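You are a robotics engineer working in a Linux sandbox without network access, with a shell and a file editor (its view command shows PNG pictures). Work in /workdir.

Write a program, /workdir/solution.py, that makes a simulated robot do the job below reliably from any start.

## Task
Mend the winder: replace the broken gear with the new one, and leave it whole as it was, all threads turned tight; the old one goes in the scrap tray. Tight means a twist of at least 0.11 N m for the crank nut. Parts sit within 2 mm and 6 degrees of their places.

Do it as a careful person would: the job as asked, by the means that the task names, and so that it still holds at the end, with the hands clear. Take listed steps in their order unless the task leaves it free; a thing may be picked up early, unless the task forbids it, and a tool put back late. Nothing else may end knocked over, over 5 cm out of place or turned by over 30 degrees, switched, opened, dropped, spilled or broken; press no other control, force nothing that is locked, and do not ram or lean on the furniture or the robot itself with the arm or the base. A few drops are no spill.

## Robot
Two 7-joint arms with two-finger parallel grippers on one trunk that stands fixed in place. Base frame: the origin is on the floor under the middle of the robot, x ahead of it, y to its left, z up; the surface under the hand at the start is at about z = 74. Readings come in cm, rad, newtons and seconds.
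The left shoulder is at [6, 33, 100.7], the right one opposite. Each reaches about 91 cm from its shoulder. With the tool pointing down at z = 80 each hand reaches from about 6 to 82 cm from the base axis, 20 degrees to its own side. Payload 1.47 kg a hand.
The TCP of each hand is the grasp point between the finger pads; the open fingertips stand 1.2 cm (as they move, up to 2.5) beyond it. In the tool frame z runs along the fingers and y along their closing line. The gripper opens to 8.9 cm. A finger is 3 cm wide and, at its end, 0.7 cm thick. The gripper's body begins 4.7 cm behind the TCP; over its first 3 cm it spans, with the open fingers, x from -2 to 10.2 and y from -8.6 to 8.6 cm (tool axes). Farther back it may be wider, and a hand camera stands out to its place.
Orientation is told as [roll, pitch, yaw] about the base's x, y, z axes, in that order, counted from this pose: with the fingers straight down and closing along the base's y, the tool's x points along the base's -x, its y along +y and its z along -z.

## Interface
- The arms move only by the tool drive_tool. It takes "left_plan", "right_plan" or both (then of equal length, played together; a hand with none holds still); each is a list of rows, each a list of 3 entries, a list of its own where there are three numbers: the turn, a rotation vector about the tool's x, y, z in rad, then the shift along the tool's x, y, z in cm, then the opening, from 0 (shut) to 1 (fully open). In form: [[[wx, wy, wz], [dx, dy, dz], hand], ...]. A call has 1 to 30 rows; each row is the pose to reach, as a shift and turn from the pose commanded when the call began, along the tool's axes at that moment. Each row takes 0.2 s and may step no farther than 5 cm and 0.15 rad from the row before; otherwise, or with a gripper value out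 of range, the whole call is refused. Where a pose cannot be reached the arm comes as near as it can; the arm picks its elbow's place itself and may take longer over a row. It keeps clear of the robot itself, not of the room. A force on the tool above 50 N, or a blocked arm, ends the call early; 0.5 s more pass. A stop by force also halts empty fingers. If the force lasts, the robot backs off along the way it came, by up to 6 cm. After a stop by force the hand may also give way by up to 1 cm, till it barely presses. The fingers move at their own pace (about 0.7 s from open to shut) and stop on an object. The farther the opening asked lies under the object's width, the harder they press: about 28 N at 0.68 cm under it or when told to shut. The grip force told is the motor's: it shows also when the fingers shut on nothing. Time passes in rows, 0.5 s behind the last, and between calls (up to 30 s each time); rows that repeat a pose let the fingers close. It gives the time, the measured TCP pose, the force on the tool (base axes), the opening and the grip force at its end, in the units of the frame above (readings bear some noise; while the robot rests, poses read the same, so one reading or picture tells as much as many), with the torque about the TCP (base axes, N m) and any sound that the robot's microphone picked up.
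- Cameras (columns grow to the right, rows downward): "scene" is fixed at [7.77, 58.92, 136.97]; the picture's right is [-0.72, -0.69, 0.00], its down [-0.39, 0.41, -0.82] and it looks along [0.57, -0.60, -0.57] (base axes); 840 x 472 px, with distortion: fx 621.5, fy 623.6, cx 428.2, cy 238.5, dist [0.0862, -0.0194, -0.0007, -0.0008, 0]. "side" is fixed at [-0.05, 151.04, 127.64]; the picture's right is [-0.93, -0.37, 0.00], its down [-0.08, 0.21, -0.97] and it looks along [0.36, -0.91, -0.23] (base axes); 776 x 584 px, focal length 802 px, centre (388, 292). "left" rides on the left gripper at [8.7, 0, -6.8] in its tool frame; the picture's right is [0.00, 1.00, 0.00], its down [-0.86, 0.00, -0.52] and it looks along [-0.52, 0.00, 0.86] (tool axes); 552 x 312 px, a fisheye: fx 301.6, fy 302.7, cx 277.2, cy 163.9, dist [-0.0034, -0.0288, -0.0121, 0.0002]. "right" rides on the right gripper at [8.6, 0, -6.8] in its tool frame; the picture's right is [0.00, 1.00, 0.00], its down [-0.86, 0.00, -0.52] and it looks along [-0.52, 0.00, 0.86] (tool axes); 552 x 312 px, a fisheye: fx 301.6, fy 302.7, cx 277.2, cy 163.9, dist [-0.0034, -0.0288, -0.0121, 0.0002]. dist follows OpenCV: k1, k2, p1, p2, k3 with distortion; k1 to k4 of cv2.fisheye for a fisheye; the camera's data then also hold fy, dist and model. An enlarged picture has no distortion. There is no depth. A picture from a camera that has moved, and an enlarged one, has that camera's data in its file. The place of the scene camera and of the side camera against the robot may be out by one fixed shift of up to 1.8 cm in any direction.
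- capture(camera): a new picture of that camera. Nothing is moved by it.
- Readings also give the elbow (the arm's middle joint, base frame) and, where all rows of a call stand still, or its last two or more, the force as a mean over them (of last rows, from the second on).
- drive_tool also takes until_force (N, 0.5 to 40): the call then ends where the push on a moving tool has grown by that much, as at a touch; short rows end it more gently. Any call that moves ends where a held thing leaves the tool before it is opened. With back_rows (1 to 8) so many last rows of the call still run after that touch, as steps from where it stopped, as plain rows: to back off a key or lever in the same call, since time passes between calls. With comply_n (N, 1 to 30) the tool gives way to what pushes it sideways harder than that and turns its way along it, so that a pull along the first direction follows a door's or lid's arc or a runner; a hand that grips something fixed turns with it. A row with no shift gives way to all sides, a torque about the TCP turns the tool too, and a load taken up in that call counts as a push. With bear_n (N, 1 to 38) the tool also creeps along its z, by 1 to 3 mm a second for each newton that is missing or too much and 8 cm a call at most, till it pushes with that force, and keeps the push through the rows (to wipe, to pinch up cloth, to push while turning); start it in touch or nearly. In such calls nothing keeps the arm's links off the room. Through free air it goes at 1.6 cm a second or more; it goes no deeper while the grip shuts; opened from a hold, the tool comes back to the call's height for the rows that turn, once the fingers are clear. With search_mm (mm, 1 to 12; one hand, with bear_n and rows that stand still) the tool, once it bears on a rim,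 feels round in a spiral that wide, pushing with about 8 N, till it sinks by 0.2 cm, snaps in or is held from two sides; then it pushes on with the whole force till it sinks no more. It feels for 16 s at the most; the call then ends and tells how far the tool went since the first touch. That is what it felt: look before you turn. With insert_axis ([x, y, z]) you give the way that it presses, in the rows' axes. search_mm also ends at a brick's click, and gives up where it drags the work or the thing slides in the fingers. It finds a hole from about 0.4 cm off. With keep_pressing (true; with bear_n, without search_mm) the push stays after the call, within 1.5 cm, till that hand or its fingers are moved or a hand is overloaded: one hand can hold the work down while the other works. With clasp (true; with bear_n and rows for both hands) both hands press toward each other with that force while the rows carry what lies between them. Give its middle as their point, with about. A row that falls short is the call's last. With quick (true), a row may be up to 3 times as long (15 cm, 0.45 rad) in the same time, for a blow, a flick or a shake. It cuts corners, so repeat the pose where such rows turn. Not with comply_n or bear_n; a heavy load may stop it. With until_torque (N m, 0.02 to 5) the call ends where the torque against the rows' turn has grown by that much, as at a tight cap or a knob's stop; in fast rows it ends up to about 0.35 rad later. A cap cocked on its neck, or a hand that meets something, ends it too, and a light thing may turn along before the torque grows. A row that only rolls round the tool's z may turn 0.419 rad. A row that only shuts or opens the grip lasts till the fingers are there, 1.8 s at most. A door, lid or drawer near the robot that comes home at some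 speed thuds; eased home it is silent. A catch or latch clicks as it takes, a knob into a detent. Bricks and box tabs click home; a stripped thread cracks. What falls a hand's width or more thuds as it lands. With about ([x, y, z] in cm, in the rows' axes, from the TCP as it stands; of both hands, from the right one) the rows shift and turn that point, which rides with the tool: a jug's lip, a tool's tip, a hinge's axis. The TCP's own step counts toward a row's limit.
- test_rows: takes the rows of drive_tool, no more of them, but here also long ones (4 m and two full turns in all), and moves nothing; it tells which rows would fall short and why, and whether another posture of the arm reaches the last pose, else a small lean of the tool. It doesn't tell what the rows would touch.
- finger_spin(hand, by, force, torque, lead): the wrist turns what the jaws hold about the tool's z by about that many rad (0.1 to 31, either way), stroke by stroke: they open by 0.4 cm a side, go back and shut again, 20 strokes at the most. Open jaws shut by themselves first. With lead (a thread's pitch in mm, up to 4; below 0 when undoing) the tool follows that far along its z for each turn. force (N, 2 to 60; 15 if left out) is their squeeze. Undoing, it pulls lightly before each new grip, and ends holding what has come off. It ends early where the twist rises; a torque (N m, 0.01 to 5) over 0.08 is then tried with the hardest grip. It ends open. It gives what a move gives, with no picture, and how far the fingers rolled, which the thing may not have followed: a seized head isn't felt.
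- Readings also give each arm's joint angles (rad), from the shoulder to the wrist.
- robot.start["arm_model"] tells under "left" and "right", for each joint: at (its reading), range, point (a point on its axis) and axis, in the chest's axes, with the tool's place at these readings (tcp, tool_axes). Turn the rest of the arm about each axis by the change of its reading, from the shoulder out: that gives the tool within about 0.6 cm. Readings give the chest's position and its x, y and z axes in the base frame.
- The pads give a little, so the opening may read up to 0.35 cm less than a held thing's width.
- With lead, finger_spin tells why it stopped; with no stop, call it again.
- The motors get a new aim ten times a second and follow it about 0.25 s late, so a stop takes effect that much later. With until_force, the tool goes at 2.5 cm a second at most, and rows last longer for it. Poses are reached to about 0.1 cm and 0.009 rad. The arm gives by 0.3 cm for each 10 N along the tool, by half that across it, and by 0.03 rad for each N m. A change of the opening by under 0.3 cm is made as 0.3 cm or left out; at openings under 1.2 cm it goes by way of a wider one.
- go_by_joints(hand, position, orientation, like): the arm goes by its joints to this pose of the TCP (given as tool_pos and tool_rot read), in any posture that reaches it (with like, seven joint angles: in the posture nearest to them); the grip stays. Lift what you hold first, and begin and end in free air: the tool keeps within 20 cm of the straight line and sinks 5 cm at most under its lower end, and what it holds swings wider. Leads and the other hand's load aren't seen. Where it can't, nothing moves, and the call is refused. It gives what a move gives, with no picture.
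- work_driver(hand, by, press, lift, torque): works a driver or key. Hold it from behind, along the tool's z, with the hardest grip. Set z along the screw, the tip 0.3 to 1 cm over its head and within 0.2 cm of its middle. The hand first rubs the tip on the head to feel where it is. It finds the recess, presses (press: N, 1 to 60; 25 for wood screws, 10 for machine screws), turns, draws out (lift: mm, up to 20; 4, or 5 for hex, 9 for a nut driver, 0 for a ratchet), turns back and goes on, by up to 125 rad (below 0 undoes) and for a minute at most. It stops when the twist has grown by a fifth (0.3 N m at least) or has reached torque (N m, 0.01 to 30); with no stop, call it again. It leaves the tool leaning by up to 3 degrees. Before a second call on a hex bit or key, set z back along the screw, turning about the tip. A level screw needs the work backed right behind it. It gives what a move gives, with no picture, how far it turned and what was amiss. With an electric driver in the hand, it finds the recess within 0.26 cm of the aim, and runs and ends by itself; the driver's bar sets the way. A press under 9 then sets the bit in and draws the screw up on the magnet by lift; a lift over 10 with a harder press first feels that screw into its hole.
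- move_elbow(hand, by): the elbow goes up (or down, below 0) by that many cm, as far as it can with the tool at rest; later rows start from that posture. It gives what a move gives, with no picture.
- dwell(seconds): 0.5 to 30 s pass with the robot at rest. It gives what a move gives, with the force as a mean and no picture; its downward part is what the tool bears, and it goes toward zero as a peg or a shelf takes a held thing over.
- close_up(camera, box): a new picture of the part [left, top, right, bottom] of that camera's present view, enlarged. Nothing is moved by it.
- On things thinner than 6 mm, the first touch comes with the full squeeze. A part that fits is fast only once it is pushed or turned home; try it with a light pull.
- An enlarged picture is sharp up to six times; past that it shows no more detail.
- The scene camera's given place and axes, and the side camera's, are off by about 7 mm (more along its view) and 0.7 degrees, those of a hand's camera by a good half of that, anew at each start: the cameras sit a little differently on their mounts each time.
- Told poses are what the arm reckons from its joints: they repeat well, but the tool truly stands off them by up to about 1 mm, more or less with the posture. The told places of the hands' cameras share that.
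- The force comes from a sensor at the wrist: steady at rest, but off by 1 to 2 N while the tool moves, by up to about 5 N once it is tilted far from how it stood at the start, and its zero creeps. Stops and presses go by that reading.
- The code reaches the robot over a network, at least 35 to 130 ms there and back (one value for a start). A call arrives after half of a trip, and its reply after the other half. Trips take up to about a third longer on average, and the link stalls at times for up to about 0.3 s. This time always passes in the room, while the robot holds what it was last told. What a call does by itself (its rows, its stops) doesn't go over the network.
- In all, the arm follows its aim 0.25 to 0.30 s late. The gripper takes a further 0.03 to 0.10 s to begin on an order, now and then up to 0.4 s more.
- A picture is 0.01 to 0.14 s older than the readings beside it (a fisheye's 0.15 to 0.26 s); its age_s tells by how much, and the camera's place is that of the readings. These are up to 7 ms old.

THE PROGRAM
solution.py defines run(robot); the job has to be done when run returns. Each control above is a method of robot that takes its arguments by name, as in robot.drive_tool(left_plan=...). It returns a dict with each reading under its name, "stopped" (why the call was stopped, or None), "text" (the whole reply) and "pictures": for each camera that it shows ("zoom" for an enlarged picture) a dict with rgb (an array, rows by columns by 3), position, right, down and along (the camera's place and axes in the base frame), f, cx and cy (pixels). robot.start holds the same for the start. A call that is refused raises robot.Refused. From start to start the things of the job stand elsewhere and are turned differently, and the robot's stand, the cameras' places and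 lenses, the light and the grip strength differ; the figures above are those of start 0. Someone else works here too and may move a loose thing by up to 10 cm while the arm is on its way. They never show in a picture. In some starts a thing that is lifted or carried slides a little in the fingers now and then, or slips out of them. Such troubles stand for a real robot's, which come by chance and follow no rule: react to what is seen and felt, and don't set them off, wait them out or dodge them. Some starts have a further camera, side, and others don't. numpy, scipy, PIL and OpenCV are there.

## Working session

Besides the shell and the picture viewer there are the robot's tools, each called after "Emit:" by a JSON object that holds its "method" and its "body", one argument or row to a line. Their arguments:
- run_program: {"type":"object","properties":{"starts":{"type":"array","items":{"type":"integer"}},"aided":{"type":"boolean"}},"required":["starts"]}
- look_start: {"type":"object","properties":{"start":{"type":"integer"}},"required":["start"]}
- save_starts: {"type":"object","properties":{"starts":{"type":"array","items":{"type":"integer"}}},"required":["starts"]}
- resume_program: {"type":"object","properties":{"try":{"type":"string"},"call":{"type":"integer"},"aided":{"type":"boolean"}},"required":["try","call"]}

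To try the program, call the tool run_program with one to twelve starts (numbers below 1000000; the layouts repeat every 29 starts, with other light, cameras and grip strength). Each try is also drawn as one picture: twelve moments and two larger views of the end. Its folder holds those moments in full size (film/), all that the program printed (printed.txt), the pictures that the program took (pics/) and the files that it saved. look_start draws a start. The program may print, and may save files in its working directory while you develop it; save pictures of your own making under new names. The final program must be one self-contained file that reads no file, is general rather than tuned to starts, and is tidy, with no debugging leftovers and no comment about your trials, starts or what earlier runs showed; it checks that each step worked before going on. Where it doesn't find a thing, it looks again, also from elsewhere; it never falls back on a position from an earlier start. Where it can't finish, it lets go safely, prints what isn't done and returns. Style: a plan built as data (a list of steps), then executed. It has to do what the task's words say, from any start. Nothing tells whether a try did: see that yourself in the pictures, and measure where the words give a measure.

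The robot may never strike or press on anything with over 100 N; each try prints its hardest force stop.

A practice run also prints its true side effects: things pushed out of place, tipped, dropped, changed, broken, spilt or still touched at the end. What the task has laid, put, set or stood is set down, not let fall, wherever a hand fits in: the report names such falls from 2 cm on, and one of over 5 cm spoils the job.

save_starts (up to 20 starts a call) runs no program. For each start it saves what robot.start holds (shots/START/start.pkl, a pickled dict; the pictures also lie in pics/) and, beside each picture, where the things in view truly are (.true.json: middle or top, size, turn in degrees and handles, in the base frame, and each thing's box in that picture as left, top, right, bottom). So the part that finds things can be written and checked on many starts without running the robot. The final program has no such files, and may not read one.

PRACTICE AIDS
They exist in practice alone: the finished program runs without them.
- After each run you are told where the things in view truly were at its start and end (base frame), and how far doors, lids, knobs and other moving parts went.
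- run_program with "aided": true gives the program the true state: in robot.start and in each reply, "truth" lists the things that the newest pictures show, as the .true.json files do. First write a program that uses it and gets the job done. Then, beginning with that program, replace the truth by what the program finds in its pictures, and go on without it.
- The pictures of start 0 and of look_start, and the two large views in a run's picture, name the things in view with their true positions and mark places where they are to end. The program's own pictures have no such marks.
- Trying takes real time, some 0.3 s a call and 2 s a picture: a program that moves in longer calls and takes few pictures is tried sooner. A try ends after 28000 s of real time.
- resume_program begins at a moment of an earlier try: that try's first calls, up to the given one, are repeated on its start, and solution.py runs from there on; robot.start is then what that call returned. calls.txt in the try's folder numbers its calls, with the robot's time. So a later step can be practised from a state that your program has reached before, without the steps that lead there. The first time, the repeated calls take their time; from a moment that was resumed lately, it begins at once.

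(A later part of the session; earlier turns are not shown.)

```bash
cd /workdir; cp -r src bak/src_034; sed -n 420,720p src/f_job.py
```

```text
                break
            hand.glide(raised(seat, clear) @ inverse(hand.grasp), 0.5)
            hand.drive([hand.aim])
        hand.glide(raised(seat, clear - 0.5) @ inverse(hand.grasp), 0.2, until_force=3)
        return seat

    def insert(self, hand):
        """Slides the held part down its guides onto its seat. The turn of a round part's socket is found by trying."""
        part = hand.held
        for next_turn in (1, -2, 1):
            self.line_up(hand)
            for by_feel in (False, True, True):
                if by_feel:
                    hand.feel_in()
                hand.glide(raised(hand.aim, -0.5 - self.bench.off_seat(part)[1]), 0.15, until_force=3)
                if self.bench.off_seat(part)[1] < 0.45:
                    return self.release(hand, part)
            self.lift(hand, part)
            if not part.period:
                hand.grasp = hand.grasp @ placed(yaw=next_turn * TURN / 12)
        raise Trouble(f"the {part.name} does not go home")

    def review(self, part):
        """Makes sure of where the part is, and of whether it sits on the winder."""
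        bench = self.bench
        if not bench.base.sure:
            self.locate(bench.base)
        if part.sure:
            return
        bench.unmount(part)
        if part.found and part.grip and bench.off_seat(part)[0] < 2:
            views = [self.look_at(bench.base)]
            views.append(self.look_at(bench.base, views, [self.active]))
            base, best = self.best_fit(bench.base, views, False), self.best_fit(part, views, False)
            if min(base.score, best.score) > 0.45:
                bench.base.move_to(base.pose)
                part.move_to(best.pose)
                part.sure = True
        if not part.sure:
            self.locate(part)
        if bench.is_seated(part):
            bench.mount(part)

    def tipping(self, hand, grasp, part):
        """The ways to hold a toppled part over the ground at z = 0 so that it comes to rest, at best upright."""
        hull, now = hand.hull(part.spread), tilt_of(part.pose)
        side = np.clip(now, TURN / 4, 1.85) if now < 2.2 else TURN / 4
        for lean in np.arange(-0.5, 1.25, 0.1):
            pose = leaning(lean) @ inverse(grasp.pose)
            tilt, foot = tilt_of(pose), apply(pose, part.shape.cloud)[:, 2].min()
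            drop = max(0, foot + 0.1 - apply(leaning(lean), hull)[:, 2].min())
            rocking = min(tilt, abs(tilt - side), math.pi - tilt)
            if rocking < 0.3 and drop < 0.9:
                yield (20 * round(tilt / side) + 6 * rocking + 2 * drop + 0.5 * lean ** 2,
                       placed(*-part.trial(pose).middle()[:2], drop - foot) @ pose)

    def landing(self, hand, grasp, part, pose, spots, terrain):
        """Where to lay the part in that attitude: leaning outwards, and so that it can be tipped on from there."""
        for spot, turn in itertools.product(spots, (0, 0.4, -0.4, 2.4, -2.4)):
            middle = part.trial(spot).middle()
            x, y, _ = hand.shoulder - middle
            goal = placed(*middle[:2], spot[2, 3], math.atan2(y, x) + turn) @ pose
            tool, (x, y, z) = goal @ grasp.pose, goal[:3, 2]
            onward = backed(placed(*middle[:2], spot[2, 3] + 0.8, math.atan2(-y, -x)) @ leaning(-0.4), 2.5)
            if ((abs(turn) < 1 or tool[2, 2] < -0.8) and terrain.clearance(apply(goal, part.shape.cloud), 2.0) > -0.05
                    and self.admits(hand, tool, part, terrain, 0)
                    and (z > 0.9 or (distance(goal, part.pose) > 6 and self.admits(hand, onward, part, terrain, 0)))):
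                return goal

    def stand_up(self, part):
        """Tips a toppled part upright on a free spot, or at least onto its side, from where it then can be."""
        terrain, options = self.bench.terrain(part), []
        for grasp, hand, room in itertools.product(part.pinch_grasps(), self.hands, ROOMS):
            if self.admits(hand, part.pose @ grasp.pose, part, terrain, room):
                options += [(grasp.drawback + cost + (hand is not self.active) - 200 * room, hand, grasp, pose)
                            for cost, pose in self.tipping(hand, grasp, part)]
        spots = list(itertools.islice(self.bench.spots(part), 0, 300, 3))
        for _, hand, grasp, pose in sorted(options, key=lambda option: option[0]):
            goal = self.landing(hand, grasp, part, pose, spots, terrain)
            if goal is not None:
                self.take(hand, part, grasp)
                self.lay(hand, goal)
                part.found = False
                return
        raise Trouble(f"no hand can stand the {part.name} up")

    def is_aside(self, part):
        terrain = self.bench.terrain(part)
        return terrain.height(apply(part.pose, part.shape.cloud), 0.4).max() < self.bench.board.pose[2, 3] + 0.9

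    def pick(self, part, goals):
        hand, grasp, goal = self.choose_grasp(part, goals)
        self.take(hand, part, grasp)
        return hand, goal

    def take_off(self, part):
        if self.is_aside(part):
            return True
        self.park(self.pick(part, [])[0])

    def scrap(self, part):
        bench = self.bench
        if not bench.tray.sure:
            self.locate(bench.tray)
        lies_flat = tilt_of(part.pose) < 0.06 and distance(part.pose, bench.resting(part, part.pose)) < 0.5
        if bench.in_tray(part) and lies_flat:
            return True
        middle = bench.tray.pose[:3, 3] + 0.4 * UP
        hand, goal = self.pick(part, [placed(*middle, yaw_of(part.pose) + k * TURN / 8) for k in range(8)])
        self.park(hand) if goal is None else self.lay(hand, goal, bench.tray)

    def put_on(self, part):
        if part in self.bench.base.riders:
            return True
        hand, goal = self.pick(part, self.bench.seats(part))
        self.park(hand) if goal is None else self.insert(hand)

    def recentre(self, hand, nut):
        """Sets the open fingers level about the nut's axis, at their present height."""
        axis = self.bench.base.pose @ nut.seat
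        hand.glide(placed(*axis[:2, 3], hand.pose[2, 3], yaw_and_lean(hand.aim)[0]) @ DOWN)

    def on_stud(self, nut):
        sideways, upwards, tilt = self.bench.off_seat(nut)
        return sideways < 0.3 and upwards < 0.85 and tilt < 0.2

    def straddle(self, nut):
        """Brings a hand's spread fingers about the nut on its stud; gives that hand."""
        hand, grasp, _ = self.choose_grasp(nut, [])
        self.approach(hand, nut, grasp)
        self.recentre(hand, nut)
        return hand

    def unscrew(self, nut):
        if not self.on_stud(nut):
            return self.take_off(nut)
        hand = self.straddle(nut)
        grasp = inverse(hand.pose) @ nut.pose
        for _ in range(8):
            if "come off" in hand.spin(by=-2 * TURN, force=25, lead=-1.0)[0]:
                break
            self.recentre(hand, nut)
        else:
            raise Trouble("the nut does not come off")
        hand.width = nut.grip.width - SQUEEZE
        hand.hold(nut, grasp)
        self.lift(hand, nut)
        self.park(hand)

    def start_thread(self, hand, nut):
        """Sets the held nut on the stud's tip, with the tool's axis along the stud."""
        hand.glide(self.line_up(hand) @ inverse(hand.grasp), 0.12, until_force=2.5)
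        if not self.on_stud(nut):
            hand.feel_in()
        hand.held = None
        if math.hypot(*hand.grasp[:2, 3]) > 0.2 or hand.grasp[2, 2] > -0.997:
            hand.open_to(nut.spread)
            self.recentre(hand, nut)

    def screw(self, nut):
        if nut in self.bench.base.riders and self.tight:
            return True
        if self.on_stud(nut):
            hand = self.straddle(nut)
        else:
            hand, goal = self.pick(nut, self.bench.seats(nut))
            if goal is None:
                return self.park(hand)
            self.start_thread(hand, nut)
        nut.sure = False
        for _ in range(7):
            stop, rolled = hand.spin(by=2 * TURN, force=25, lead=1.0, torque=TIGHT)
            if hand.opening < nut.grip.width - 0.5:
                nut.found = False
                raise Trouble("the nut is gone from between the fingers")
            self.tight = "torque asked for" in stop and abs(rolled) < 0.6
            if self.tight:
                break
            self.recentre(hand, nut)
        nut.move_to(self.bench.seats(nut)[0])
        self.release(hand, nut)

    def study_wheels(self, _):
        """Finds how the two small wheels stand, which the new gear and the cone have to meet."""
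        bench = self.bench
        views = [self.look_at(bench.base)]
        bench.base.move_to(self.best_fit(bench.base, views, False).pose)
        for wheel in (bench.parts["idler"], bench.parts["pinion"]):
            copies = [wheel.attempt(wheel.pose @ placed(yaw=turn), (0.03, 0.03, 0.01, 0.001, 0.001, 0.2))
                      for turn in np.arange(0, wheel.period, 0.13)]
            for copy in copies:
                fit(copy, views, bench.others(wheel), 0.15)
            wheel.move_to(best_of(copies).pose)
        return True

    def turn_back(self, crank):
        """Turns the wheels by the cone till the crank points the way it did."""
        bench, parts = self.bench, self.bench.parts
        cone, crank.sure = parts["cone"], False
        self.carry_out(Mender.put_on, "cone")
        self.review(crank)
        error = yaw_of(inverse(bench.base.pose) @ crank.pose)
        if abs(error) < 0.06:
            return True
        ratio = parts["new gear"].teeth / parts["pinion"].teeth
        turn = placed(yaw=np.clip(error * ratio + math.copysign(SLACK, error), -1, 1))
        hand, grasp, _ = self.choose_grasp(cone, [cone.pose @ inverse(turn)])
        self.approach(hand, cone, grasp)
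        hand.open_to(grasp.width - SQUEEZE)
        hand.glide(cone.pose @ inverse(turn) @ inverse(cone.pose) @ hand.aim)
        crank.move_to(crank.pose @ placed(yaw=-yaw_of(turn) / ratio))
        self.release(hand, cone)

    def set_down(self, hand):
        """Lowers the held part onto whatever is under it, and lets it go."""
        part = hand.held
        hand.glide(raised(hand.aim, self.bench.board.pose[2, 3] - 0.5 - part.corners()[:, 2].min()), 0.2, until_force=3)
        self.release(hand, part)
        part.found = False

    def recover(self, part):
        """Brings the working hand back to being empty and clear of the part."""
        hand, part.sure = self.active, False
        if part.toppled and not hand.held:
            part.found = False
        with contextlib.suppress(Trouble):
            if hand.held:
                self.lift(hand, hand.held)
                self.park(hand)
        with contextlib.suppress(Trouble):
            if hand.held:
                self.set_down(hand)
        with contextlib.suppress(Trouble):
            hand.let_go(max(hand.width, part.spread))
            clear = self.bench.terrain().above(hand.aim, hand.hull(), least=0 if part.found else 6)
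            hand.glide(hand.drawn_in(clear), 1.0)

    def carry_out(self, action, name):
        """Repeats a step's action till a look shows that it is done."""
        part = self.bench.parts[name]
        for _ in range(ATTEMPTS):
            try:
                self.review(part)
                if part.toppled:
                    self.stand_up(part)
                elif action(self, part):
                    return
            except Trouble as trouble:
                print(f"{trouble}; looking again")
                self.recover(part)
        raise Failure(f"no attempt with the {name} worked")

    def finish(self):
        """Leaves the hands empty and away from the work."""
        for hand in self.hands:
            with contextlib.suppress(Trouble):
                if hand.held:
                    self.set_down(hand)
            with contextlib.suppress(Trouble):
                self.withdraw(hand)


PLAN = [
    ("take the cone off", Mender.take_off, "cone"),
    ("unscrew the crank nut", Mender.unscrew, "nut"),
    ("take the crank off", Mender.take_off, "crank"),
    ("take the guard off", Mender.take_off, "guard"),
    ("lay the broken gear in the scrap tray", Mender.scrap, "broken gear"),
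    ("see how the small wheels stand", Mender.study_wheels, "winder"),
    ("put the new gear on", Mender.put_on, "new gear"),
    ("put the guard on", Mender.put_on, "guard"),
    ("put the crank on", Mender.put_on, "crank"),
    ("screw the crank nut tight", Mender.screw, "nut"),
    ("put the cone on", Mender.put_on, "cone"),
    ("see that the crank points as it did", Mender.turn_back, "crank"),
]


def run(robot):
    mender, done = Mender(robot), 0
    try:
        mender.survey()
        for _, action, name in PLAN:
            mender.carry_out(action, name)
            done += 1
    except (Failure, Trouble, robot.Refused) as reason:
        print(f"Stopped: {reason}. Not done: {', '.join(text for text, _, _ in PLAN[done:])}.")
    mender.finish()
```

```bash
cd /workdir; cat src/d_hand.py src/e_bench.py
```

```text
# ------------------------------------------------------------------ the hands

DOWN = pose_of(np.diag([-1.0, 1.0, -1.0]))
WIDEST = 8.88
LONGEST = 63.0


class Failure(Exception):
    """The job cannot be finished."""


class Trouble(Exception):
    """Something went wrong that a new look and another attempt may mend."""


class OutOfReach(Trouble):
    """An arm fell short of a pose."""


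def yaw_and_lean(tool):
    upright = tool @ DOWN
    yaw = yaw_of(upright)
    return yaw, rotation_vector(rotation(-UP * yaw) @ upright[:3, :3])


def leaning(pitch):
    """The tool pointing down, but pitched about its closing line; above 0 that lifts its camera."""
    return DOWN @ pose_of(rotation([0, pitch, 0]))


def backed(tool, length):
    return tool @ placed(z=-length)


def between(start, end, step, turn_step=0.12):
    """Poses from just after start to end, in even steps."""
    turn = rotation_vector(start[:3, :3].T @ end[:3, :3])
    count = max(1, math.ceil(distance(start, end) / step), math.ceil(np.linalg.norm(turn) / turn_step))
    return [pose_of(start[:3, :3] @ rotation(turn * share), start[:3, 3] + (end - start)[:3, 3] * share)
            for share in np.arange(1, count + 1) / count]


class Hand:
    """One arm: its readings, the pose last commanded (aim), its camera, and what it holds."""

    def __init__(self, robot, name):
        self.robot, self.name, self.readings = robot, name, robot.start
        self.aim, self.width = self.pose, WIDEST
        self.held, self.grasp, self.held_width = None, None, 0.0
        arm, picture = robot.start["arm_model"][name], robot.start["pictures"][name]
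        self.shoulder = np.array(robot.start["chest position"]) + arm["point"][0]
        self.wrist_sign = -np.sign(np.dot(arm["axis"][6], np.array(arm["tool_axes"])[:, 2]))
        axes = Rotation.from_matrix(np.column_stack([picture["right"], picture["down"], picture["along"]]))
        self.camera = inverse(self.pose) @ pose_of(axes.as_matrix(), picture["position"])
        self.mount, self.calibrated = np.eye(4), False
        self.missed, self.stalled = [], False
        self.first_view = self.view_of(picture)

    @property
    def pose(self):
        axes = Rotation.from_euler("xyz", self.readings[self.name + "_tool_rot"]).as_matrix()
        return pose_of(axes, self.readings[self.name + "_tool_pos"]) @ DOWN

    @property
    def opening(self):
        return self.readings[self.name + "_opening"]

    @property
    def force(self):
        return np.array(self.readings[self.name + "_ft_force"])

    @property
    def joints(self):
        return self.readings[self.name + "_joint angles"]

    @property
    def cramped(self):
        swing, lift, roll = self.joints[:3]
        return self.stalled or abs(swing) + abs(roll) > 2.4 or (lift < -0.25 and abs(roll) > 0.3)

    def azimuth(self, tool):
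        x, y, _ = apply(tool, (0, 0, -27)) - self.shoulder
        return math.atan2(y, x)

    def wrist(self, tool):
        """How far the last joint stands from its lower stop at that pose; a full turn brings the upper."""
        return (yaw_and_lean(tool)[0] - self.azimuth(tool)) % TURN

    def yaw_to(self, tool):
        """The turn about the vertical that brings the tool there without crossing the last joint's stop."""
        told = math.pi + self.wrist_sign * self.joints[6]
        now = told + wrapped(self.wrist(self.aim) - told)
        return self.wrist(tool) - now + self.azimuth(tool) - self.azimuth(self.aim)

    def stretch(self, tool):
        """How far the wrist stands from the shoulder at that pose."""
        flange = apply(tool, (0, 0, -24.7)) - self.shoulder
        along = flange @ tool[:3, 2]
        return math.hypot(along, math.sqrt(flange @ flange - along ** 2) - 7.6)

    def drawn_in(self, tool):
        """That pose, moved level towards the shoulder if the arm is too short for it."""
        inwards = unit((self.shoulder - tool[:3, 3]) * (1, 1, 0))
        return placed(*inwards * 1.1 * max(0, self.stretch(tool) - LONGEST)) @ tool

    def reaches(self, tool):
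        return (26 < self.stretch(tool) < LONGEST and 0.5 < self.wrist(tool) < TURN - 0.5
                and all(np.linalg.norm(twist(tool, pose) * (1, 1, 1, 20, 20, 20)) > 3.5 for pose in self.missed))

    def hull(self, opening=None):
        """Points of the hand and of what it holds, in the tool's frame."""
        opening = round(self.opening, 1) if opening is None else opening
        clouds = [palm_shape(opening).cloud, finger_shape(opening).cloud]
        return np.vstack(clouds + ([apply(self.grasp, self.held.shape.cloud)] if self.held else []))

    def note(self, reply):
        self.readings = reply
        if self.held:
            self.held.move_to(self.pose @ self.grasp)
            if self.opening < self.held_width - 0.45 or "left the tool" in (reply["stopped"] or ""):
                part, self.held, self.aim = self.held, None, self.pose
                part.found = part.sure = False
                raise Trouble(f"the {part.name} slipped out of the {self.name} hand")

    def play(self, poses, **options):
        steps = [inverse(self.aim) @ pose for pose in poses]
        rows = [[rotation_vector(step[:3, :3]).tolist(), step[:3, 3].tolist(), self.width / WIDEST] for step in steps]
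        reply = self.robot.drive_tool(**{self.name + "_plan": rows}, **options)
        self.note(reply)
        return reply

    def feel_in(self):
        """Bears down lightly and feels round till what it holds sinks onto its guide."""
        self.play([self.aim], bear_n=5, search_mm=2, insert_axis=(-self.aim[2, :3]).tolist())
        self.aim = self.pose

    def drive(self, poses, **options):
        """Plays up to 30 poses; False if a touch ended it early."""
        start, reply = self.aim, self.play(poses, **options)
        end, pose = poses[-1], self.pose
        if reply["stopped"] and "row's line" in reply["stopped"]:
            way = unit((end - start)[:3, 3])
            line = min([start, *poses], key=lambda row: distance(row, pose))
            self.aim = pose_of(line[:3, :3], line[:3, 3] + way * (way @ (pose - line)[:3, 3]))
        elif reply["stopped"]:
            self.aim = pose
            raise Trouble(f"the {self.name} arm was stopped: {reply['stopped']}")
        elif distance(pose, end) > (0.25 if "out of reach" in reply["text"] else 1):
            self.aim, self.stalled = pose, True
            self.missed.append(end)
            raise OutOfReach(f"the {self.name} arm fell short")
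        elif np.linalg.norm(self.force) < 1.8:
            self.aim = pose_of(rotation(0.3 * rotation_vector(pose[:3, :3] @ end[:3, :3].T)) @ end[:3, :3],
                               0.7 * end[:3, 3] + 0.3 * pose[:3, 3])
        else:
            self.aim = end
        return not reply["stopped"]

    def follow(self, poses, **options):
        while poses:
            turned = np.cumsum([np.linalg.norm(rotation_vector(a[:3, :3].T @ b[:3, :3]))
                                for a, b in zip([self.aim, *poses], poses[:30])])
            count = int(np.sum(turned < 2.6))
            if not self.drive(poses[:count], **options):
                return False
            poses = poses[count:]
        return True

    def glide(self, goal, step=1.5, **options):
        return self.follow(between(self.aim, goal, step), **options)

    def open_to(self, width):
        if abs(width - self.width) > 0.01 or abs(width - self.opening) > 0.3:
            self.width = width
            self.drive([self.aim])

    def hold(self, part, grasp):
        """Notes that the part now lies in the fingers, at grasp in the tool's frame."""
        self.held, self.grasp, self.held_width = part, grasp, self.opening
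        part.move_to(self.pose @ grasp)

    def let_go(self, width):
        self.held = None
        self.open_to(width)

    def repose(self):
        """Keeps the tool's pose, but takes the posture in which the shoulder swings freely ahead."""
        self.stalled = False
        self.note(self.robot.go_by_joints(hand=self.name, position=self.readings[self.name + "_tool_pos"],
                                          orientation=self.readings[self.name + "_tool_rot"],
                                          like=[0, 0.3, 0, self.joints[3], 0, *self.joints[5:]]))
        self.aim = self.pose

    def spin(self, **options):
        reply = self.robot.finger_spin(hand=self.name, **options)
        self.note(reply)
        self.aim, self.width = self.pose, self.opening
        return reply["stopped"] or "", reply["fingers rolled"]

    def view_of(self, picture):
        return View(picture, self.pose @ self.camera, self.mount, Body(finger_shape(self.opening), self.pose))

    def picture(self, points=None):
        """A new picture, enlarged on the given points."""
        if points is None:
            reply = self.robot.capture(camera=self.name)
        else:
            lens = self.first_view
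            pixels = lens.project(apply(lens.told @ inverse(self.pose @ self.camera), points))
            limits = np.array(lens.rgb.shape[1::-1])
            low, high = np.clip(pixels.min(axis=0) - 12, 0, limits), np.clip(pixels.max(axis=0) + 12, 0, limits)
            size = np.minimum(np.clip((high - low).max(), 120, 420), limits)
            corner = np.clip((low + high - size) / 2, 0, limits - size)
            reply = self.robot.close_up(camera=self.name, box=[int(v) for v in (*corner, *(corner + size))])
        return self.view_of(reply["pictures"][self.name if points is None else "zoom"])


# ------------------------------------------------------------------ the room

class Terrain:
    """The height of everything known on the table; behind the board it rises, as the leaflet does."""

    CELL = 0.4
    GRID = np.dstack(np.meshgrid(np.arange(0, 120, CELL), np.arange(-90, 90, CELL)))

    def __init__(self, board, bodies):
        behind = (self.GRID - board.pose[:2, 3]) @ board.pose[:2, 1] - 16.5
        ramp = board.pose[2, 3] + np.clip(1.9 * behind, 0, 30)
        tops = np.zeros(ramp.shape, np.float32)
        solids = [apply(body.pose, corners) for body in [board, *bodies] for corners, _ in body.shape.solids]
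        for corners in sorted(solids, key=lambda corners: corners[:, 2].max()):
            cv2.fillConvexPoly(tops, cv2.convexHull(self.cells(corners)), float(corners[:, 2].max()))
        self.heights = {0: np.maximum(tops, ramp).astype(np.float32)}

    def cells(self, points):
        cells = np.round((points[..., :2] - self.GRID[0, 0]) / self.CELL)
        return np.clip(cells, 0, np.array(self.GRID.shape[1::-1]) - 1).astype(np.int32)

    def height(self, points, margin=0.0):
        """The greatest height within margin of each point; with a margin below 0, the least."""
        reach = round(margin / self.CELL)
        if reach not in self.heights:
            disc = cv2.getStructuringElement(cv2.MORPH_ELLIPSE, (2 * abs(reach) + 1,) * 2)
            self.heights[reach] = (cv2.dilate if reach > 0 else cv2.erode)(self.heights[0], disc)
        cells = self.cells(np.asarray(points))
        return self.heights[reach][cells[..., 1], cells[..., 0]]

    def clearance(self, points, margin=1.2):
        return float(np.min(points[:, 2] - self.height(points, margin)))

    def above(self, tool, hull, gap=0.9, least=0.0):
        """The tool's pose raised till the hull clears everything by gap."""
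        return raised(tool, max(least, gap - self.clearance(apply(tool, hull))))

    def route(self, hand, goal):
        """Poses from the hand's aim to goal that pass over everything, and no higher than they must."""
        start, hull, step = hand.aim, hand.hull(), 2.2 if hand.held else 3.5
        (yaw, lean), (_, goal_lean), turn = yaw_and_lean(start), yaw_and_lean(goal), hand.yaw_to(goal)
        count = math.ceil(max(1, distance(start, goal) / step, (abs(turn) + np.linalg.norm(goal_lean - lean)) / 0.12))
        line = [pose_of(rotation(UP * (yaw + turn * share)) @ rotation(lean + (goal_lean - lean) * share),
                        start[:3, 3] + (goal - start)[:3, 3] * share) @ DOWN for share in np.linspace(0, 1, count + 1)]
        line = [hand.drawn_in(pose) for pose in line]
        needed = [self.above(pose, hull, gap=0.8)[2, 3] for pose in line]
        poses = [start]
        for i, pose in enumerate(line):
            height = min(max(needed[:i + 2]), max(needed[max(i - 1, 0):]))
            if i or height > start[2, 3] + 0.1:
                poses += between(poses[-1], raised(pose, height - pose[2, 3]), step + 0.3, 0.125)
        return poses[1:] + between(poses[-1], goal, step)


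# ------------------------------------------------------------------ the things on the table

TABLE = 74.0
BLURRED_GEAR = blurred_gear_shape()
RESTING = (0.5, 0.5, 0.01, 0.001, 0.001, 0.2)
LEVEL = (0.5, 0.5, 0.5, 0.001, 0.001, 0.2)
LOOSE = (0.5, 0.5, 0.3, 0.1, 0.1, 0.2)
TUMBLED = (1.0, 1.0, 1.0, 0.3, 0.3, 0.3)
SHIFTED_IN_HAND = (0.1, 0.03, 0.1, 0.002, 0.002, 0.01)
TIPPED_IN_HAND = (0.1, 0.03, 0.1, 0.01, 0.05, 0.01)

# Where the fingertips go on an upright part, in how many equal ways, and how wide it is there.
Grip = collections.namedtuple("Grip", "x height yaw ways width")
# A place to take a part in any attitude, across its axis or endwise.
Pinch = collections.namedtuple("Pinch", "x height endwise width")
# The tool's pose in a part's frame, the part's width there, and how awkward that hold is.
Grasp = collections.namedtuple("Grasp", "pose width drawback")


class Part(Body):
    """A thing of the job. It looks the same after a turn by period (0 if round). On the winder its
    foot lies at seat, and it is free of its guides once the foot is above entry. After a fall it may
    be tilted as far as tumble says. The fingers open to spread before they take it."""

    def __init__(self, name, shape, period, hue="any", teeth=0, seat=(0, 0, 0), entry=0.0, tumble=(0, 1),
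                 spread=0.0, grip=None, pinches=()):
        super().__init__(shape)
        self.name, self.period, self.hue, self.teeth = name, period, hue, teeth
        self.seat, self.entry = placed(*seat), entry
        self.attitudes = list(attitudes(*tumble, period < TURN))
        self.spread, self.grip, self.pinches = spread, grip, pinches
        self.found = self.sure = False

    @property
    def toppled(self):
        return bool(self.pinches) and tilt_of(self.pose) > 0.9

    def attempt(self, pose, sigma, axes=None):
        """A copy to be fitted from pose; a round part keeps its turn about its own axis."""
        return self.trial(pose, sigma if self.period else (*sigma[:5], 1e-4), pose[:3, :3] if axes is None else axes)

    def grasps(self):
        """The grasps by its grip, straight and pitched about the closing line."""
        grip = self.grip
        for pitch, way in itertools.product((0, 0.2, -0.2, 0.35, -0.35, 0.5, -0.5), range(grip.ways)):
            tips = placed(grip.x, 0, grip.height + 1.1 * math.tan(abs(pitch)), grip.yaw + way * TURN / grip.ways)
            yield Grasp(backed(tips @ leaning(pitch), tip_length(grip.width)), grip.width, abs(pitch))

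    def pinch_grasps(self):
        """The grasps that close level on its pinches, as it lies."""
        (x, y, z), hand = self.pose[:3, 2], (finger_shape(self.spread), palm_shape(self.spread))
        standing = abs(z) > 0.95
        for pinch in (pinch for pinch in self.pinches if not pinch.endwise or abs(z) < 0.35):
            middle = apply(self.pose, (pinch.x, 0, pinch.height))
            yaws = math.atan2(y, x) + pinch.endwise * TURN / 4 + np.arange(0, TURN, TURN / (24 if standing else 2))
            pitches = (-0.5, 0, 0.5) if standing else np.arange(-0.5, 1.0, 0.2)
            for yaw, pitch, aside, depth in itertools.product(yaws, pitches, (0, 0.6, -0.6, 1, -1), (1.0, 0.6, 0.3)):
                tool = placed(*middle, yaw) @ leaning(pitch) @ placed(aside, 0, depth - tip_length(pinch.width))
                pose = inverse(self.pose) @ tool
                if not any(Body(shape, pose).holds(self.shape.cloud, 0.1).any() for shape in hand):
                    yield Grasp(pose, pinch.width, 2 + pitch ** 2 + 2 * aside ** 2 - 1.5 * depth)


class Bench:
    """What is known of the board and the things on it. The parts on the winder ride on its base."""

    def __init__(self):
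        gear = dict(period=TURN / 4, teeth=32, seat=(0, 0, 1.85), entry=6.5, tumble=(0.9, 0.22),
                    spread=3.2, grip=Grip(0, 2.15, 0, 4, 1.41))
        self.parts = {part.name: part for part in [
            Part("winder", base_shape(), TURN),
            Part("scrap tray", tray_shape(), TURN / 2),
            Part("idler", idler_shape(), TURN / 16, seat=(IDLER_X, 0, 1.85)),
            Part("pinion", pinion_shape(), TURN / 4, teeth=12, seat=(PINION_X, 0, 1.85)),
            Part("broken gear", gear_shape(), hue="yellow", **gear),
            Part("new gear", gear_shape(), hue="pale", **gear),
            Part("guard", guard_shape(), TURN, "pale", seat=(0, 0, 3.05), entry=6.5, tumble=(0.66, 0.22),
                 spread=2.8, grip=Grip(-4.79, 0.65, TURN / 4, 2, 1.01)),
            Part("crank", crank_shape(), TURN, "red", seat=(0, 0, 3.78), entry=6.5, tumble=(math.pi, 0.52),
                 spread=3.4, grip=Grip(3.1, 0.25, 0, 2, 1.76),
                 pinches=[Pinch(3.9, 2.9, False, 1.5), Pinch(1.0, 0.6, True, 1.1)]),
            Part("nut", nut_shape(), 0, "yellow", seat=(0, 0, 5.35), entry=6.5, tumble=(math.pi, 0.39),
                 spread=3.4, grip=Grip(0, 0.28, 0, 12, 2.04),
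                 pinches=[Pinch(0, 0.8, False, 2.04), Pinch(0, 0.7, True, 1.4)]),
            Part("cone", cone_shape(), 0, "pale", seat=(PINION_X, 0, 3.78), entry=5.2, tumble=(1.85, 0.26),
                 spread=6.0, grip=Grip(0, 5.45, 0, 12, 3.59), pinches=[Pinch(0, 5.6, False, 3.75)])]}
        self.board = Body(board_shape(), placed(60, 0, TABLE, -TURN / 4), (2, 2, 0.02, 0.001, 0.001, 0.2))
        self.base, self.tray = self.parts["winder"], self.parts["scrap tray"]
        for part in self.parts.values():
            if part.seat[2, 3] and part.name != "new gear":
                part.move_to(part.seat)
                self.mount(part)
                part.found = part.sure = True

    def mount(self, part):
        self.unmount(part)
        self.base.riders.append(part)

    def unmount(self, part):
        self.base.riders = [rider for rider in self.base.riders if rider is not part]

    def others(self, *parts):
        """The found things but these, each standing for itself alone."""
        left_out = [member for part in parts if part for member in part.members()]
        return [Body(part.shape, part.pose) for part in self.parts.values() if part.found and part not in left_out]

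    def terrain(self, *without):
        return Terrain(self.board, self.others(*without))

    def from_board(self, points):
        """How far the points lie from the board's middle, along it and away from the robot."""
        return np.moveaxis((points[..., :2] - self.board.pose[:2, 3]) @ self.board.pose[:2, :2], -1, 0)

    def on_board(self, points, margin=0.0):
        x, y = np.abs(self.from_board(points))
        return (x < 33 - margin) & (y < 12 - margin)

    def on_table(self, points):
        """Which points lie over the stretch of table about the board, in front of the leaflet."""
        x, y = self.from_board(points)
        return (np.abs(x) < 50) & (y > -36) & (y < 17)

    def in_tray(self, part):
        x, y, _ = apply(inverse(self.tray.pose), part.pose[:3, 3])
        return self.tray.found and part is not self.tray and max(abs(x), abs(y)) < 5.5

    def resting(self, part, pose):
        """That pose laid flat on the tray, the board or the table, whichever lies under its middle."""
        flat = part.trial(levelled(pose))
        middle = flat.middle()
        level = self.board.pose[2, 3] + 0.8 * self.on_board(middle)
        if part is not self.tray and self.in_tray(flat):
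            level = self.tray.pose[2, 3] + 0.4
        return placed(*pose[:2, 3], level, yaw_of(pose))

    def has_room(self, part, pose):
        """Whether the part could be about at that pose without lying in the table or in another thing."""
        cores = apply(pose, part.shape.cores)
        inside = sum(other.holds(cores) for other in self.others(part)) > 0
        return np.mean(inside) < 0.25 and cores[:, 2].min() > self.board.pose[2, 3] - 1.5 and self.on_table(pose[:3, 3])

    def seats(self, part):
        """The poses in which the part sits on the winder, its first one first."""
        seat = self.base.pose @ part.seat
        wheel = {"new gear": "idler", "crank": "new gear", "cone": "pinion"}.get(part.name)
        if wheel:
            turn = yaw_of(inverse(self.base.pose) @ self.parts[wheel].pose)
            turn, period = (-turn / 2, TURN / 32) if wheel == "idler" else (turn, TURN / 4)
            seat = seat @ placed(yaw=wrapped(turn - yaw_of(part.seat), period))
        ways = {"new gear": 4, "cone": 4, "nut": 12}.get(part.name, 1)
        return [seat @ placed(yaw=way * TURN / ways) for way in range(ways)]

    def off_seat(self, part):
        """How far the part lies from its seat: sideways, upwards, and by its tilt."""
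        relative = inverse(self.base.pose @ part.seat) @ part.pose
        return math.hypot(*relative[:2, 3]), relative[2, 3], tilt_of(relative)

    def is_seated(self, part):
        shifts = apply(inverse(self.base.pose @ part.seat) @ part.pose, part.shape.cloud) - part.shape.cloud
        return self.off_seat(part)[0] < 0.4 and np.abs(shifts[:, 2]).max() < 0.55

    def spots(self, part):
        """Free places to lay the part down, first those that are near and not behind anything tall."""
        guard, table = self.parts["guard"], self.board.pose[2, 3]
        kept_free = itertools.islice(self.spots(guard), 1) if part is not guard and guard in self.base.riders else []
        terrain = Terrain(self.board, self.others(part) + [Body(guard.shape, pose) for pose in kept_free])
        outline = Body(part.shape).corners()
        middle = placed(*-(outline.min(axis=0) + outline.max(axis=0))[:2] / 2)
        yaws = [yaw_of(part.pose)] + [yaw_of(self.board.pose) + k * TURN / 4 for k in range(4) if part.period == TURN]
        tall = [other for other in self.parts.values() if other.found and other is not part
                and other not in self.base.members() and "cone" in (part.name, other.name)]
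        home, options = part.trial(self.base.pose @ part.seat).middle(), []
        for place in apply(self.board.pose, [(x, y, 0) for x in range(-32, 33, 2) for y in range(-22, 11, 2)]):
            if all(np.linalg.norm((other.middle() - place)[:2]) > 15 for other in tall):
                hurdle = terrain.height(np.linspace(home, place, 20), np.ptp(outline[:, 1]) / 2 + 1).max() - table
                away = np.linalg.norm((place - self.base.middle())[:2])
                cost = away + 12 * (not self.on_board(place)) + 3 * max(hurdle, 8)
                options += [(cost + 2 * abs(wrapped(yaw - yaws[0])), placed(*place, yaw) @ middle) for yaw in yaws]
        for _, pose in sorted(options, key=lambda option: option[0]):
            points = apply(pose, part.shape.cloud)
            lift = 0.8 * self.on_board(points, -2.0 if part is guard else 0.5).all()
            if (terrain.height(points, 1.2).max() < table + lift + 0.1
                    and terrain.height(points, 2.8).max() < table + 0.9 and self.from_board(points)[1].min() > -27):
                yield raised(pose, lift)
```

```bash
cd /workdir; cat src/a_geometry.py src/b_parts.py
```

```text
import collections
import contextlib
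import functools
import itertools
import math

import cv2
import numpy as np
from numpy.linalg import inv as inverse
from scipy import fft
from scipy.spatial import ConvexHull
from scipy.spatial.transform import Rotation

TURN = 2 * math.pi
UP = np.array([0.0, 0.0, 1.0])


# ------------------------------------------------------------------ poses (4 x 4, cm)

def pose_of(axes=np.eye(3), position=(0, 0, 0)):
    pose = np.eye(4)
    pose[:3, :3], pose[:3, 3] = axes, position
    return pose


def rotation(vector):
    return Rotation.from_rotvec(np.array(vector, float)).as_matrix()


def rotation_vector(axes):
    return Rotation.from_matrix(axes).as_rotvec()


def placed(x=0.0, y=0.0, z=0.0, yaw=0.0):
    return pose_of(rotation(UP * yaw), (x, y, z))


def raised(pose, height):
    return placed(z=height) @ pose


def apply(pose, points):
    return np.asarray(points) @ pose[:3, :3].T + pose[:3, 3]


def wrapped(angle, period=TURN):
    return (angle + period / 2) % period - period / 2


def yaw_of(pose):
    return math.atan2(pose[1, 0] - pose[0, 1], pose[0, 0] + pose[1, 1])


def tilt_of(pose):
    return math.acos(np.clip(pose[2, 2], -1, 1))


def levelled(pose):
    return placed(*pose[:3, 3], yaw_of(pose))


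def twist(pose, origin):
    """The shift and the turn that lead from origin to pose."""
    return np.concatenate([(pose - origin)[:3, 3], rotation_vector(pose[:3, :3] @ origin[:3, :3].T)])


def distance(a, b):
    return float(np.linalg.norm(a[:3, 3] - b[:3, 3]))


def unit(vectors):
    return vectors / (np.linalg.norm(vectors, axis=-1, keepdims=True) + 1e-12)


def attitudes(limit, step, round_part):
    """The ways to tilt a thing by up to limit, about a step apart."""
    for tilt in np.linspace(0, limit, 1 + round(limit / step)):
        count = 1 if round_part else max(1, round(TURN * math.sin(tilt) / step))
        for angle in np.arange(count) * TURN / count:
            yield pose_of(rotation([tilt * math.cos(angle), tilt * math.sin(angle), 0]))


# ------------------------------------------------------------------ shapes

def circle(radius, x=0.0, y=0.0, start=0.0, end=TURN, corners=32):
    angles = np.linspace(start, end, corners, endpoint=end - start < TURN)
    return np.column_stack([x + radius * np.cos(angles), y + radius * np.sin(angles)])


def rectangle(x0, x1, half_width, radius=0.0):
    x0, x1, y = x0 + radius, x1 - radius, half_width - radius
    centres = [(x1, y), (x0, y), (x0, -y), (x1, -y)]
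    if not radius:
        return np.array(centres)
    return np.vstack([circle(radius, *centre, i * TURN / 4, (i + 1) * TURN / 4, 6)
                      for i, centre in enumerate(centres)])


def square(side):
    return rectangle(-side / 2, side / 2, side / 2)


def toothed(count, flank, phase=0.0):
    """The outline of a wheel; flank lists (radius, half thickness) from a tooth's root to its tip."""
    tooth = np.array([(r, -w) for r, w in flank] + list(flank[::-1]))
    return np.vstack([tooth @ rotation(UP * (phase + i * TURN / count))[:2, :2].T
                      for i in range(count)])


def at_height(outline, z):
    return np.column_stack([outline, np.full(len(outline), z)])


class Shape:
    """A thing's edges, which pictures show, and its convex solids, which hide and obstruct."""

    def __init__(self, spacing, cell=0.1):
        self.spacing, self.cell = spacing, cell
        self.lines = []
        self.skylines = []
        self.rounds = []
        self.solids = []

    def line(self, corners):
        legs = np.diff(corners, axis=0)
        marks = np.concatenate([[0], np.cumsum(np.linalg.norm(legs, axis=1))])
        count = max(3, round(marks[-1] / self.spacing))
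        along = (np.arange(count) + 0.5) * marks[-1] / count
        leg = np.searchsorted(marks, along) - 1
        tangents = unit(legs[leg])
        return corners[leg] + tangents * (along - marks[leg])[:, None], tangents

    def rim(self, outline, *heights):
        for z in heights:
            self.lines.append(self.line(at_height(np.vstack([outline, outline[:1]]), z)))

    def skyline(self, outline, z):
        """An upper edge that shows only on the far side, against what lies behind it."""
        self.skylines.append(self.line(at_height(np.vstack([outline, outline[:1]]), z)))

    def solid(self, outline, low, high, top=None):
        corners = np.vstack([at_height(outline, low), at_height(outline if top is None else top, high)])
        self.solids.append((corners, np.unique(ConvexHull(corners).equations.round(5), axis=0)))

    def block(self, outline, low, high):
        self.solid(outline, low, high)
        self.rim(outline, low, high)
        if len(outline) == 4:
            self.lines += [self.line(np.array([[*xy, low], [*xy, high]])) for xy in outline]

    def round(self, radius, low, high, x=0.0, y=0.0, top=None):
        top = top or radius
        self.solid(circle(radius, x, y, corners=16), low, high, circle(top, x, y, corners=16))
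        self.rounds.append((x, y, radius, low, top, high))

    def edges(self, eye):
        """Points on the edges and on the round parts' outlines as seen from eye, with their tangents."""
        lines = list(self.lines)
        for points, tangents in self.skylines:
            far = np.sum(np.cross(tangents, UP) * (eye - points), axis=1) < 0
            lines.append((points[far], tangents[far]))
        for x, y, radius, low, top, high in self.rounds:
            towards = math.atan2(eye[1] - y, eye[0] - x)
            ratio = (radius + (top - radius) * (eye[2] - low) / (high - low)) / math.hypot(eye[0] - x, eye[1] - y, 1e-6)
            if abs(ratio) < 0.9:
                for angle in (towards - math.acos(ratio), towards + math.acos(ratio)):
                    c, s = math.cos(angle), math.sin(angle)
                    lines.append(self.line(np.array([[x + radius * c, y + radius * s, low],
                                                     [x + top * c, y + top * s, high]])))
        return np.vstack([p for p, _ in lines]), np.vstack([t for _, t in lines])

    def hides(self, points, eye, margin):
        """Which points lie behind or inside a solid grown by margin (all in the shape's own frame)."""
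        hidden = np.zeros(len(points), bool)
        for _, planes in self.solids:
            start = points @ planes[:, :3].T + planes[:, 3] - margin
            slope = (eye - points) @ planes[:, :3].T
            crossing = -start / np.where(np.abs(slope) < 1e-9, 1e-9, slope)
            enter = np.where(slope < 0, crossing, 0).max(axis=1)
            leave = np.where(slope < 0, 1, crossing).min(axis=1)
            hidden |= np.maximum(enter, 0) < np.minimum(leave, 1)
        return hidden

    def cores(self):
        """Points well inside the solids."""
        return np.vstack([0.7 * corners + 0.3 * corners.mean(axis=0) for corners, _ in self.solids])

    def cloud(self):
        """Points spread over the solids, to test them against obstacles."""
        points = []
        for corners, planes in self.solids:
            ticks = [np.linspace(a, b, 1 + math.ceil((b - a) / 1.2)) for a, b in zip(corners.min(0), corners.max(0))]
            lattice = np.stack(np.meshgrid(*ticks), axis=-1).reshape(-1, 3)
            points += [corners, lattice[np.all(lattice @ planes[:, :3].T + planes[:, 3] < 1e-3, axis=1)]]
        return np.vstack(points)


# ------------------------------------------------------------------ the parts, each with its foot at z = 0

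PINS = [(3.8, 3.8), (3.8, -3.8), (-11.38, 3.3), (-11.38, -3.3)]
IDLER_X, PINION_X = -6.04, -9.58


def base_shape():
    shape = Shape(0.2, 0.4)
    shape.solid(rectangle(-13.75, 5.4, 5.4, 1.2), 0, 1.65)
    shape.rim(rectangle(-13.75, 5.4, 5.4, 1.2), 1.65)
    for x, y in PINS:
        shape.solid(circle(0.5, x, y, corners=8), 1.8, 3.05)
        shape.solid(circle(0.3, x, y, corners=8), 3.05, 3.75)
        shape.rim(circle(0.5, x, y), 3.05)
        shape.rim(circle(0.2, x, y), 3.75)
    shape.rim(circle(0.9), 1.86)
    shape.solid(circle(0.39, corners=12), 1.9, 5.3)
    shape.rim(circle(0.4), 5.3)
    shape.round(0.3, 5.3, 6.4)
    shape.rim(circle(0.2), 6.5)
    shape.rim(circle(0.38, IDLER_X), 2.9)
    shape.rim(circle(0.37, PINION_X), 5.15)
    shape.solid(rectangle(-15.0, -14.5, 0.2), 3.0, 9.0)
    shape.solid(rectangle(-15.0, -14.5, 0.8), 9.0, 10.6)
    return shape


def blurred_gear_shape():
    shape = Shape(0.3, 0.4)
    shape.round(4.05, 0, 1.0)
    shape.rim(circle(4.05), 0)
    shape.skyline(circle(4.0), 1.0)
    shape.round(1.0, 1.0, 3.2)
    return shape


def gear_shape():
    shape = Shape(0.13, 0.065)
    shape.rim(toothed(32, [(3.68, 0.21), (4.0, 0.15), (4.24, 0.06)]), 1.0)
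    shape.solid(circle(3.7), 0, 1.0)
    shape.round(1.09, 1.0, 1.88)
    shape.rim(circle(1.09), 1.88)
    shape.block(square(1.4), 1.9, 3.26)
    shape.rim(circle(0.43), 3.28)
    return shape


def idler_shape():
    shape = Shape(0.13)
    shape.rim(toothed(16, [(1.68, 0.21), (2.0, 0.15), (2.24, 0.06)], TURN / 32), 1.0)
    shape.solid(circle(1.7), 0, 1.0)
    return shape


def pinion_shape():
    shape = Shape(0.1)
    shape.rim(toothed(12, [(1.18, 0.21), (1.5, 0.15), (1.74, 0.06)]), 1.0)
    shape.solid(circle(1.2), 0, 1.0)
    shape.round(1.09, 1.0, 1.88)
    shape.rim(circle(1.09), 1.88)
    shape.block(square(1.4), 1.9, 3.26)
    shape.rim(circle(0.43), 3.28)
    return shape


def guard_shape():
    shape = Shape(0.2, 0.25)
    outline = rectangle(-12.38, 4.8, 4.8, 1.0)
    shape.solid(outline, 0, 0.3)
    shape.rim(outline, 0)
    shape.skyline(outline, 0.3)
    shape.solid(rectangle(-5.29, -4.29, 2.0), 0.3, 1.8)
    shape.rim(rectangle(-5.29, -4.29, 2.0), 1.75)
    for x, y in PINS:
        shape.rim(circle(0.4, x, y), 0.3)
    for x in (0, PINION_X):
        shape.rim(circle(1.2, x), 0.3)
    return shape


def crank_shape():
    shape = Shape(0.1)
    neck = math.asin(0.9 / 1.4)
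    outline = np.vstack([circle(1.4, 0, 0, neck, TURN - neck), circle(0.9, 3.9, 0, -TURN / 4, TURN / 4, 12)])
    shape.rim(outline, 0.07, 1.14)
    shape.rim(square(1.46), 0.05, 1.15)
    shape.round(1.4, 0.06, 1.14)
    shape.round(0.9, 0.06, 1.14, 3.9)
    shape.solid(rectangle(0, 3.9, 0.9), 0.06, 1.14)
    shape.round(0.75, 1.6, 3.7, 3.9)
    shape.round(0.75, 3.7, 4.2, 3.9, top=0.45)
    shape.skyline(circle(0.45, 3.9), 4.2)
    return shape


def nut_shape():
    shape = Shape(0.06, 0.07)
    shape.round(1.08, 0.38, 1.3)
    shape.solid(circle(0.7, corners=12), 0, 1.4)
    shape.solid(circle(1.03, corners=16), 1.3, 1.4)
    shape.rim(circle(1.08), 0.38)
    shape.rim(circle(1.03), 1.4)
    shape.rim(circle(0.33), *3 * (0, 1.4))  # counted thrice: the bore tells best which way up it lies
    shape.rim(circle(0.42), 0)
    shape.rim(circle(0.71), 0, 0.37)
    return shape


def cone_shape():
    shape = Shape(0.18, 0.14)
    shape.round(2.1, 0, 1.7)
    shape.rim(circle(2.1), 0)
    shape.solid(circle(3.6, corners=24), 1.7, 1.9)
    shape.rim(circle(3.61, corners=48), 1.68)
    shape.skyline(circle(3.61, corners=48), 1.9)
    shape.round(2.1, 1.9, 9.1, top=1.5)
    shape.rim(circle(2.1), 1.9)
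    shape.rim(circle(1.5), 9.1)
    shape.solid(circle(1.5, corners=16), 9.1, 9.5, circle(1.2, corners=16))
    shape.rim(circle(1.2), 9.5)
    return shape


def tray_shape():
    shape = Shape(0.3, 0.25)
    shape.skyline(rectangle(-5.8, 5.8, 5.6, 1.0), 1.9)
    shape.rim(rectangle(-5.5, 5.5, 5.3, 0.8), 1.95)
    shape.rim(rectangle(-5.75, 5.75, 5.55, 1.0), 0.1)
    shape.solid(rectangle(-5.75, 5.75, 5.55, 1.0), 0, 0.4)
    for side in (-1, 1):
        shape.solid(rectangle(-0.1, 0.1, 5.3) + (side * 5.65, 0), 0, 1.9)
        shape.solid(rectangle(-5.5, 5.5, 0.1) + (0, side * 5.45), 0, 1.9)
    return shape


def board_shape():
    shape = Shape(0.8, 0.7)
    shape.solid(rectangle(-33, 33, 12), 0, 0.8)
    shape.rim(rectangle(-33, 33, 12), 0)
    shape.skyline(rectangle(-33, 33, 12), 0.8)
    return shape


def tip_length(opening):
    """How far the fingertips stand beyond the TCP."""
    return float(np.interp(opening, [0, 1.2, 2.2, 4, 6, 7.5, 8.9], [2.41, 2.5, 2.52, 2.41, 2.13, 1.75, 1.24]))


@functools.lru_cache
def finger_shape(opening):
    """Both fingers, in the tool's frame."""
    shape, tip = Shape(1.0), tip_length(opening)
    for side in (-1, 1):
        for half_width, inner, outer, back, front in [(1.5, 0, 0.72, -5.0, 0), (1.2, 0.6, 1.3, -6.0, -1.4),
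                                                      (1.4, 0.6, 2.2, -8.0, -3.9)]:
            outline = rectangle(-half_width, half_width, (outer - inner) / 2)
            shape.solid(outline + (0, side * (opening + inner + outer) / 2), tip + back, tip + front)
    return shape


@functools.lru_cache
def palm_shape(opening):
    """The fingers' links, the gripper's body, the camera and the wrist, in the tool's frame."""
    shape, outer = Shape(1.0), min(opening / 2 + 5, 8.6)
    for side in (-1, 1):
        link = rectangle(-0.8, 0.8, 1.5) + (0, side * (outer - 1.5))
        knuckle = square(1.6) + (0, side * (opening / 2 + 1.5))
        shape.solid(link, -4.7, -2.5, knuckle)
        shape.solid(link, -9.0, -4.7)
    shape.solid(rectangle(-3.8, 3.8, 5.2), -14.0, -4.7, rectangle(-2.2, 2.2, 5.2))
    shape.solid(rectangle(-5.8, -2.8, 1.9), -12.5, -6.8)
    shape.solid(rectangle(6.6, 11.0, 1.8), -11.0, -4.7)
    shape.solid(circle(5.6, corners=12), -23.0, -14.0)
    shape.solid(circle(12.5, corners=16), -23.5, -23.0)
    return shape
```

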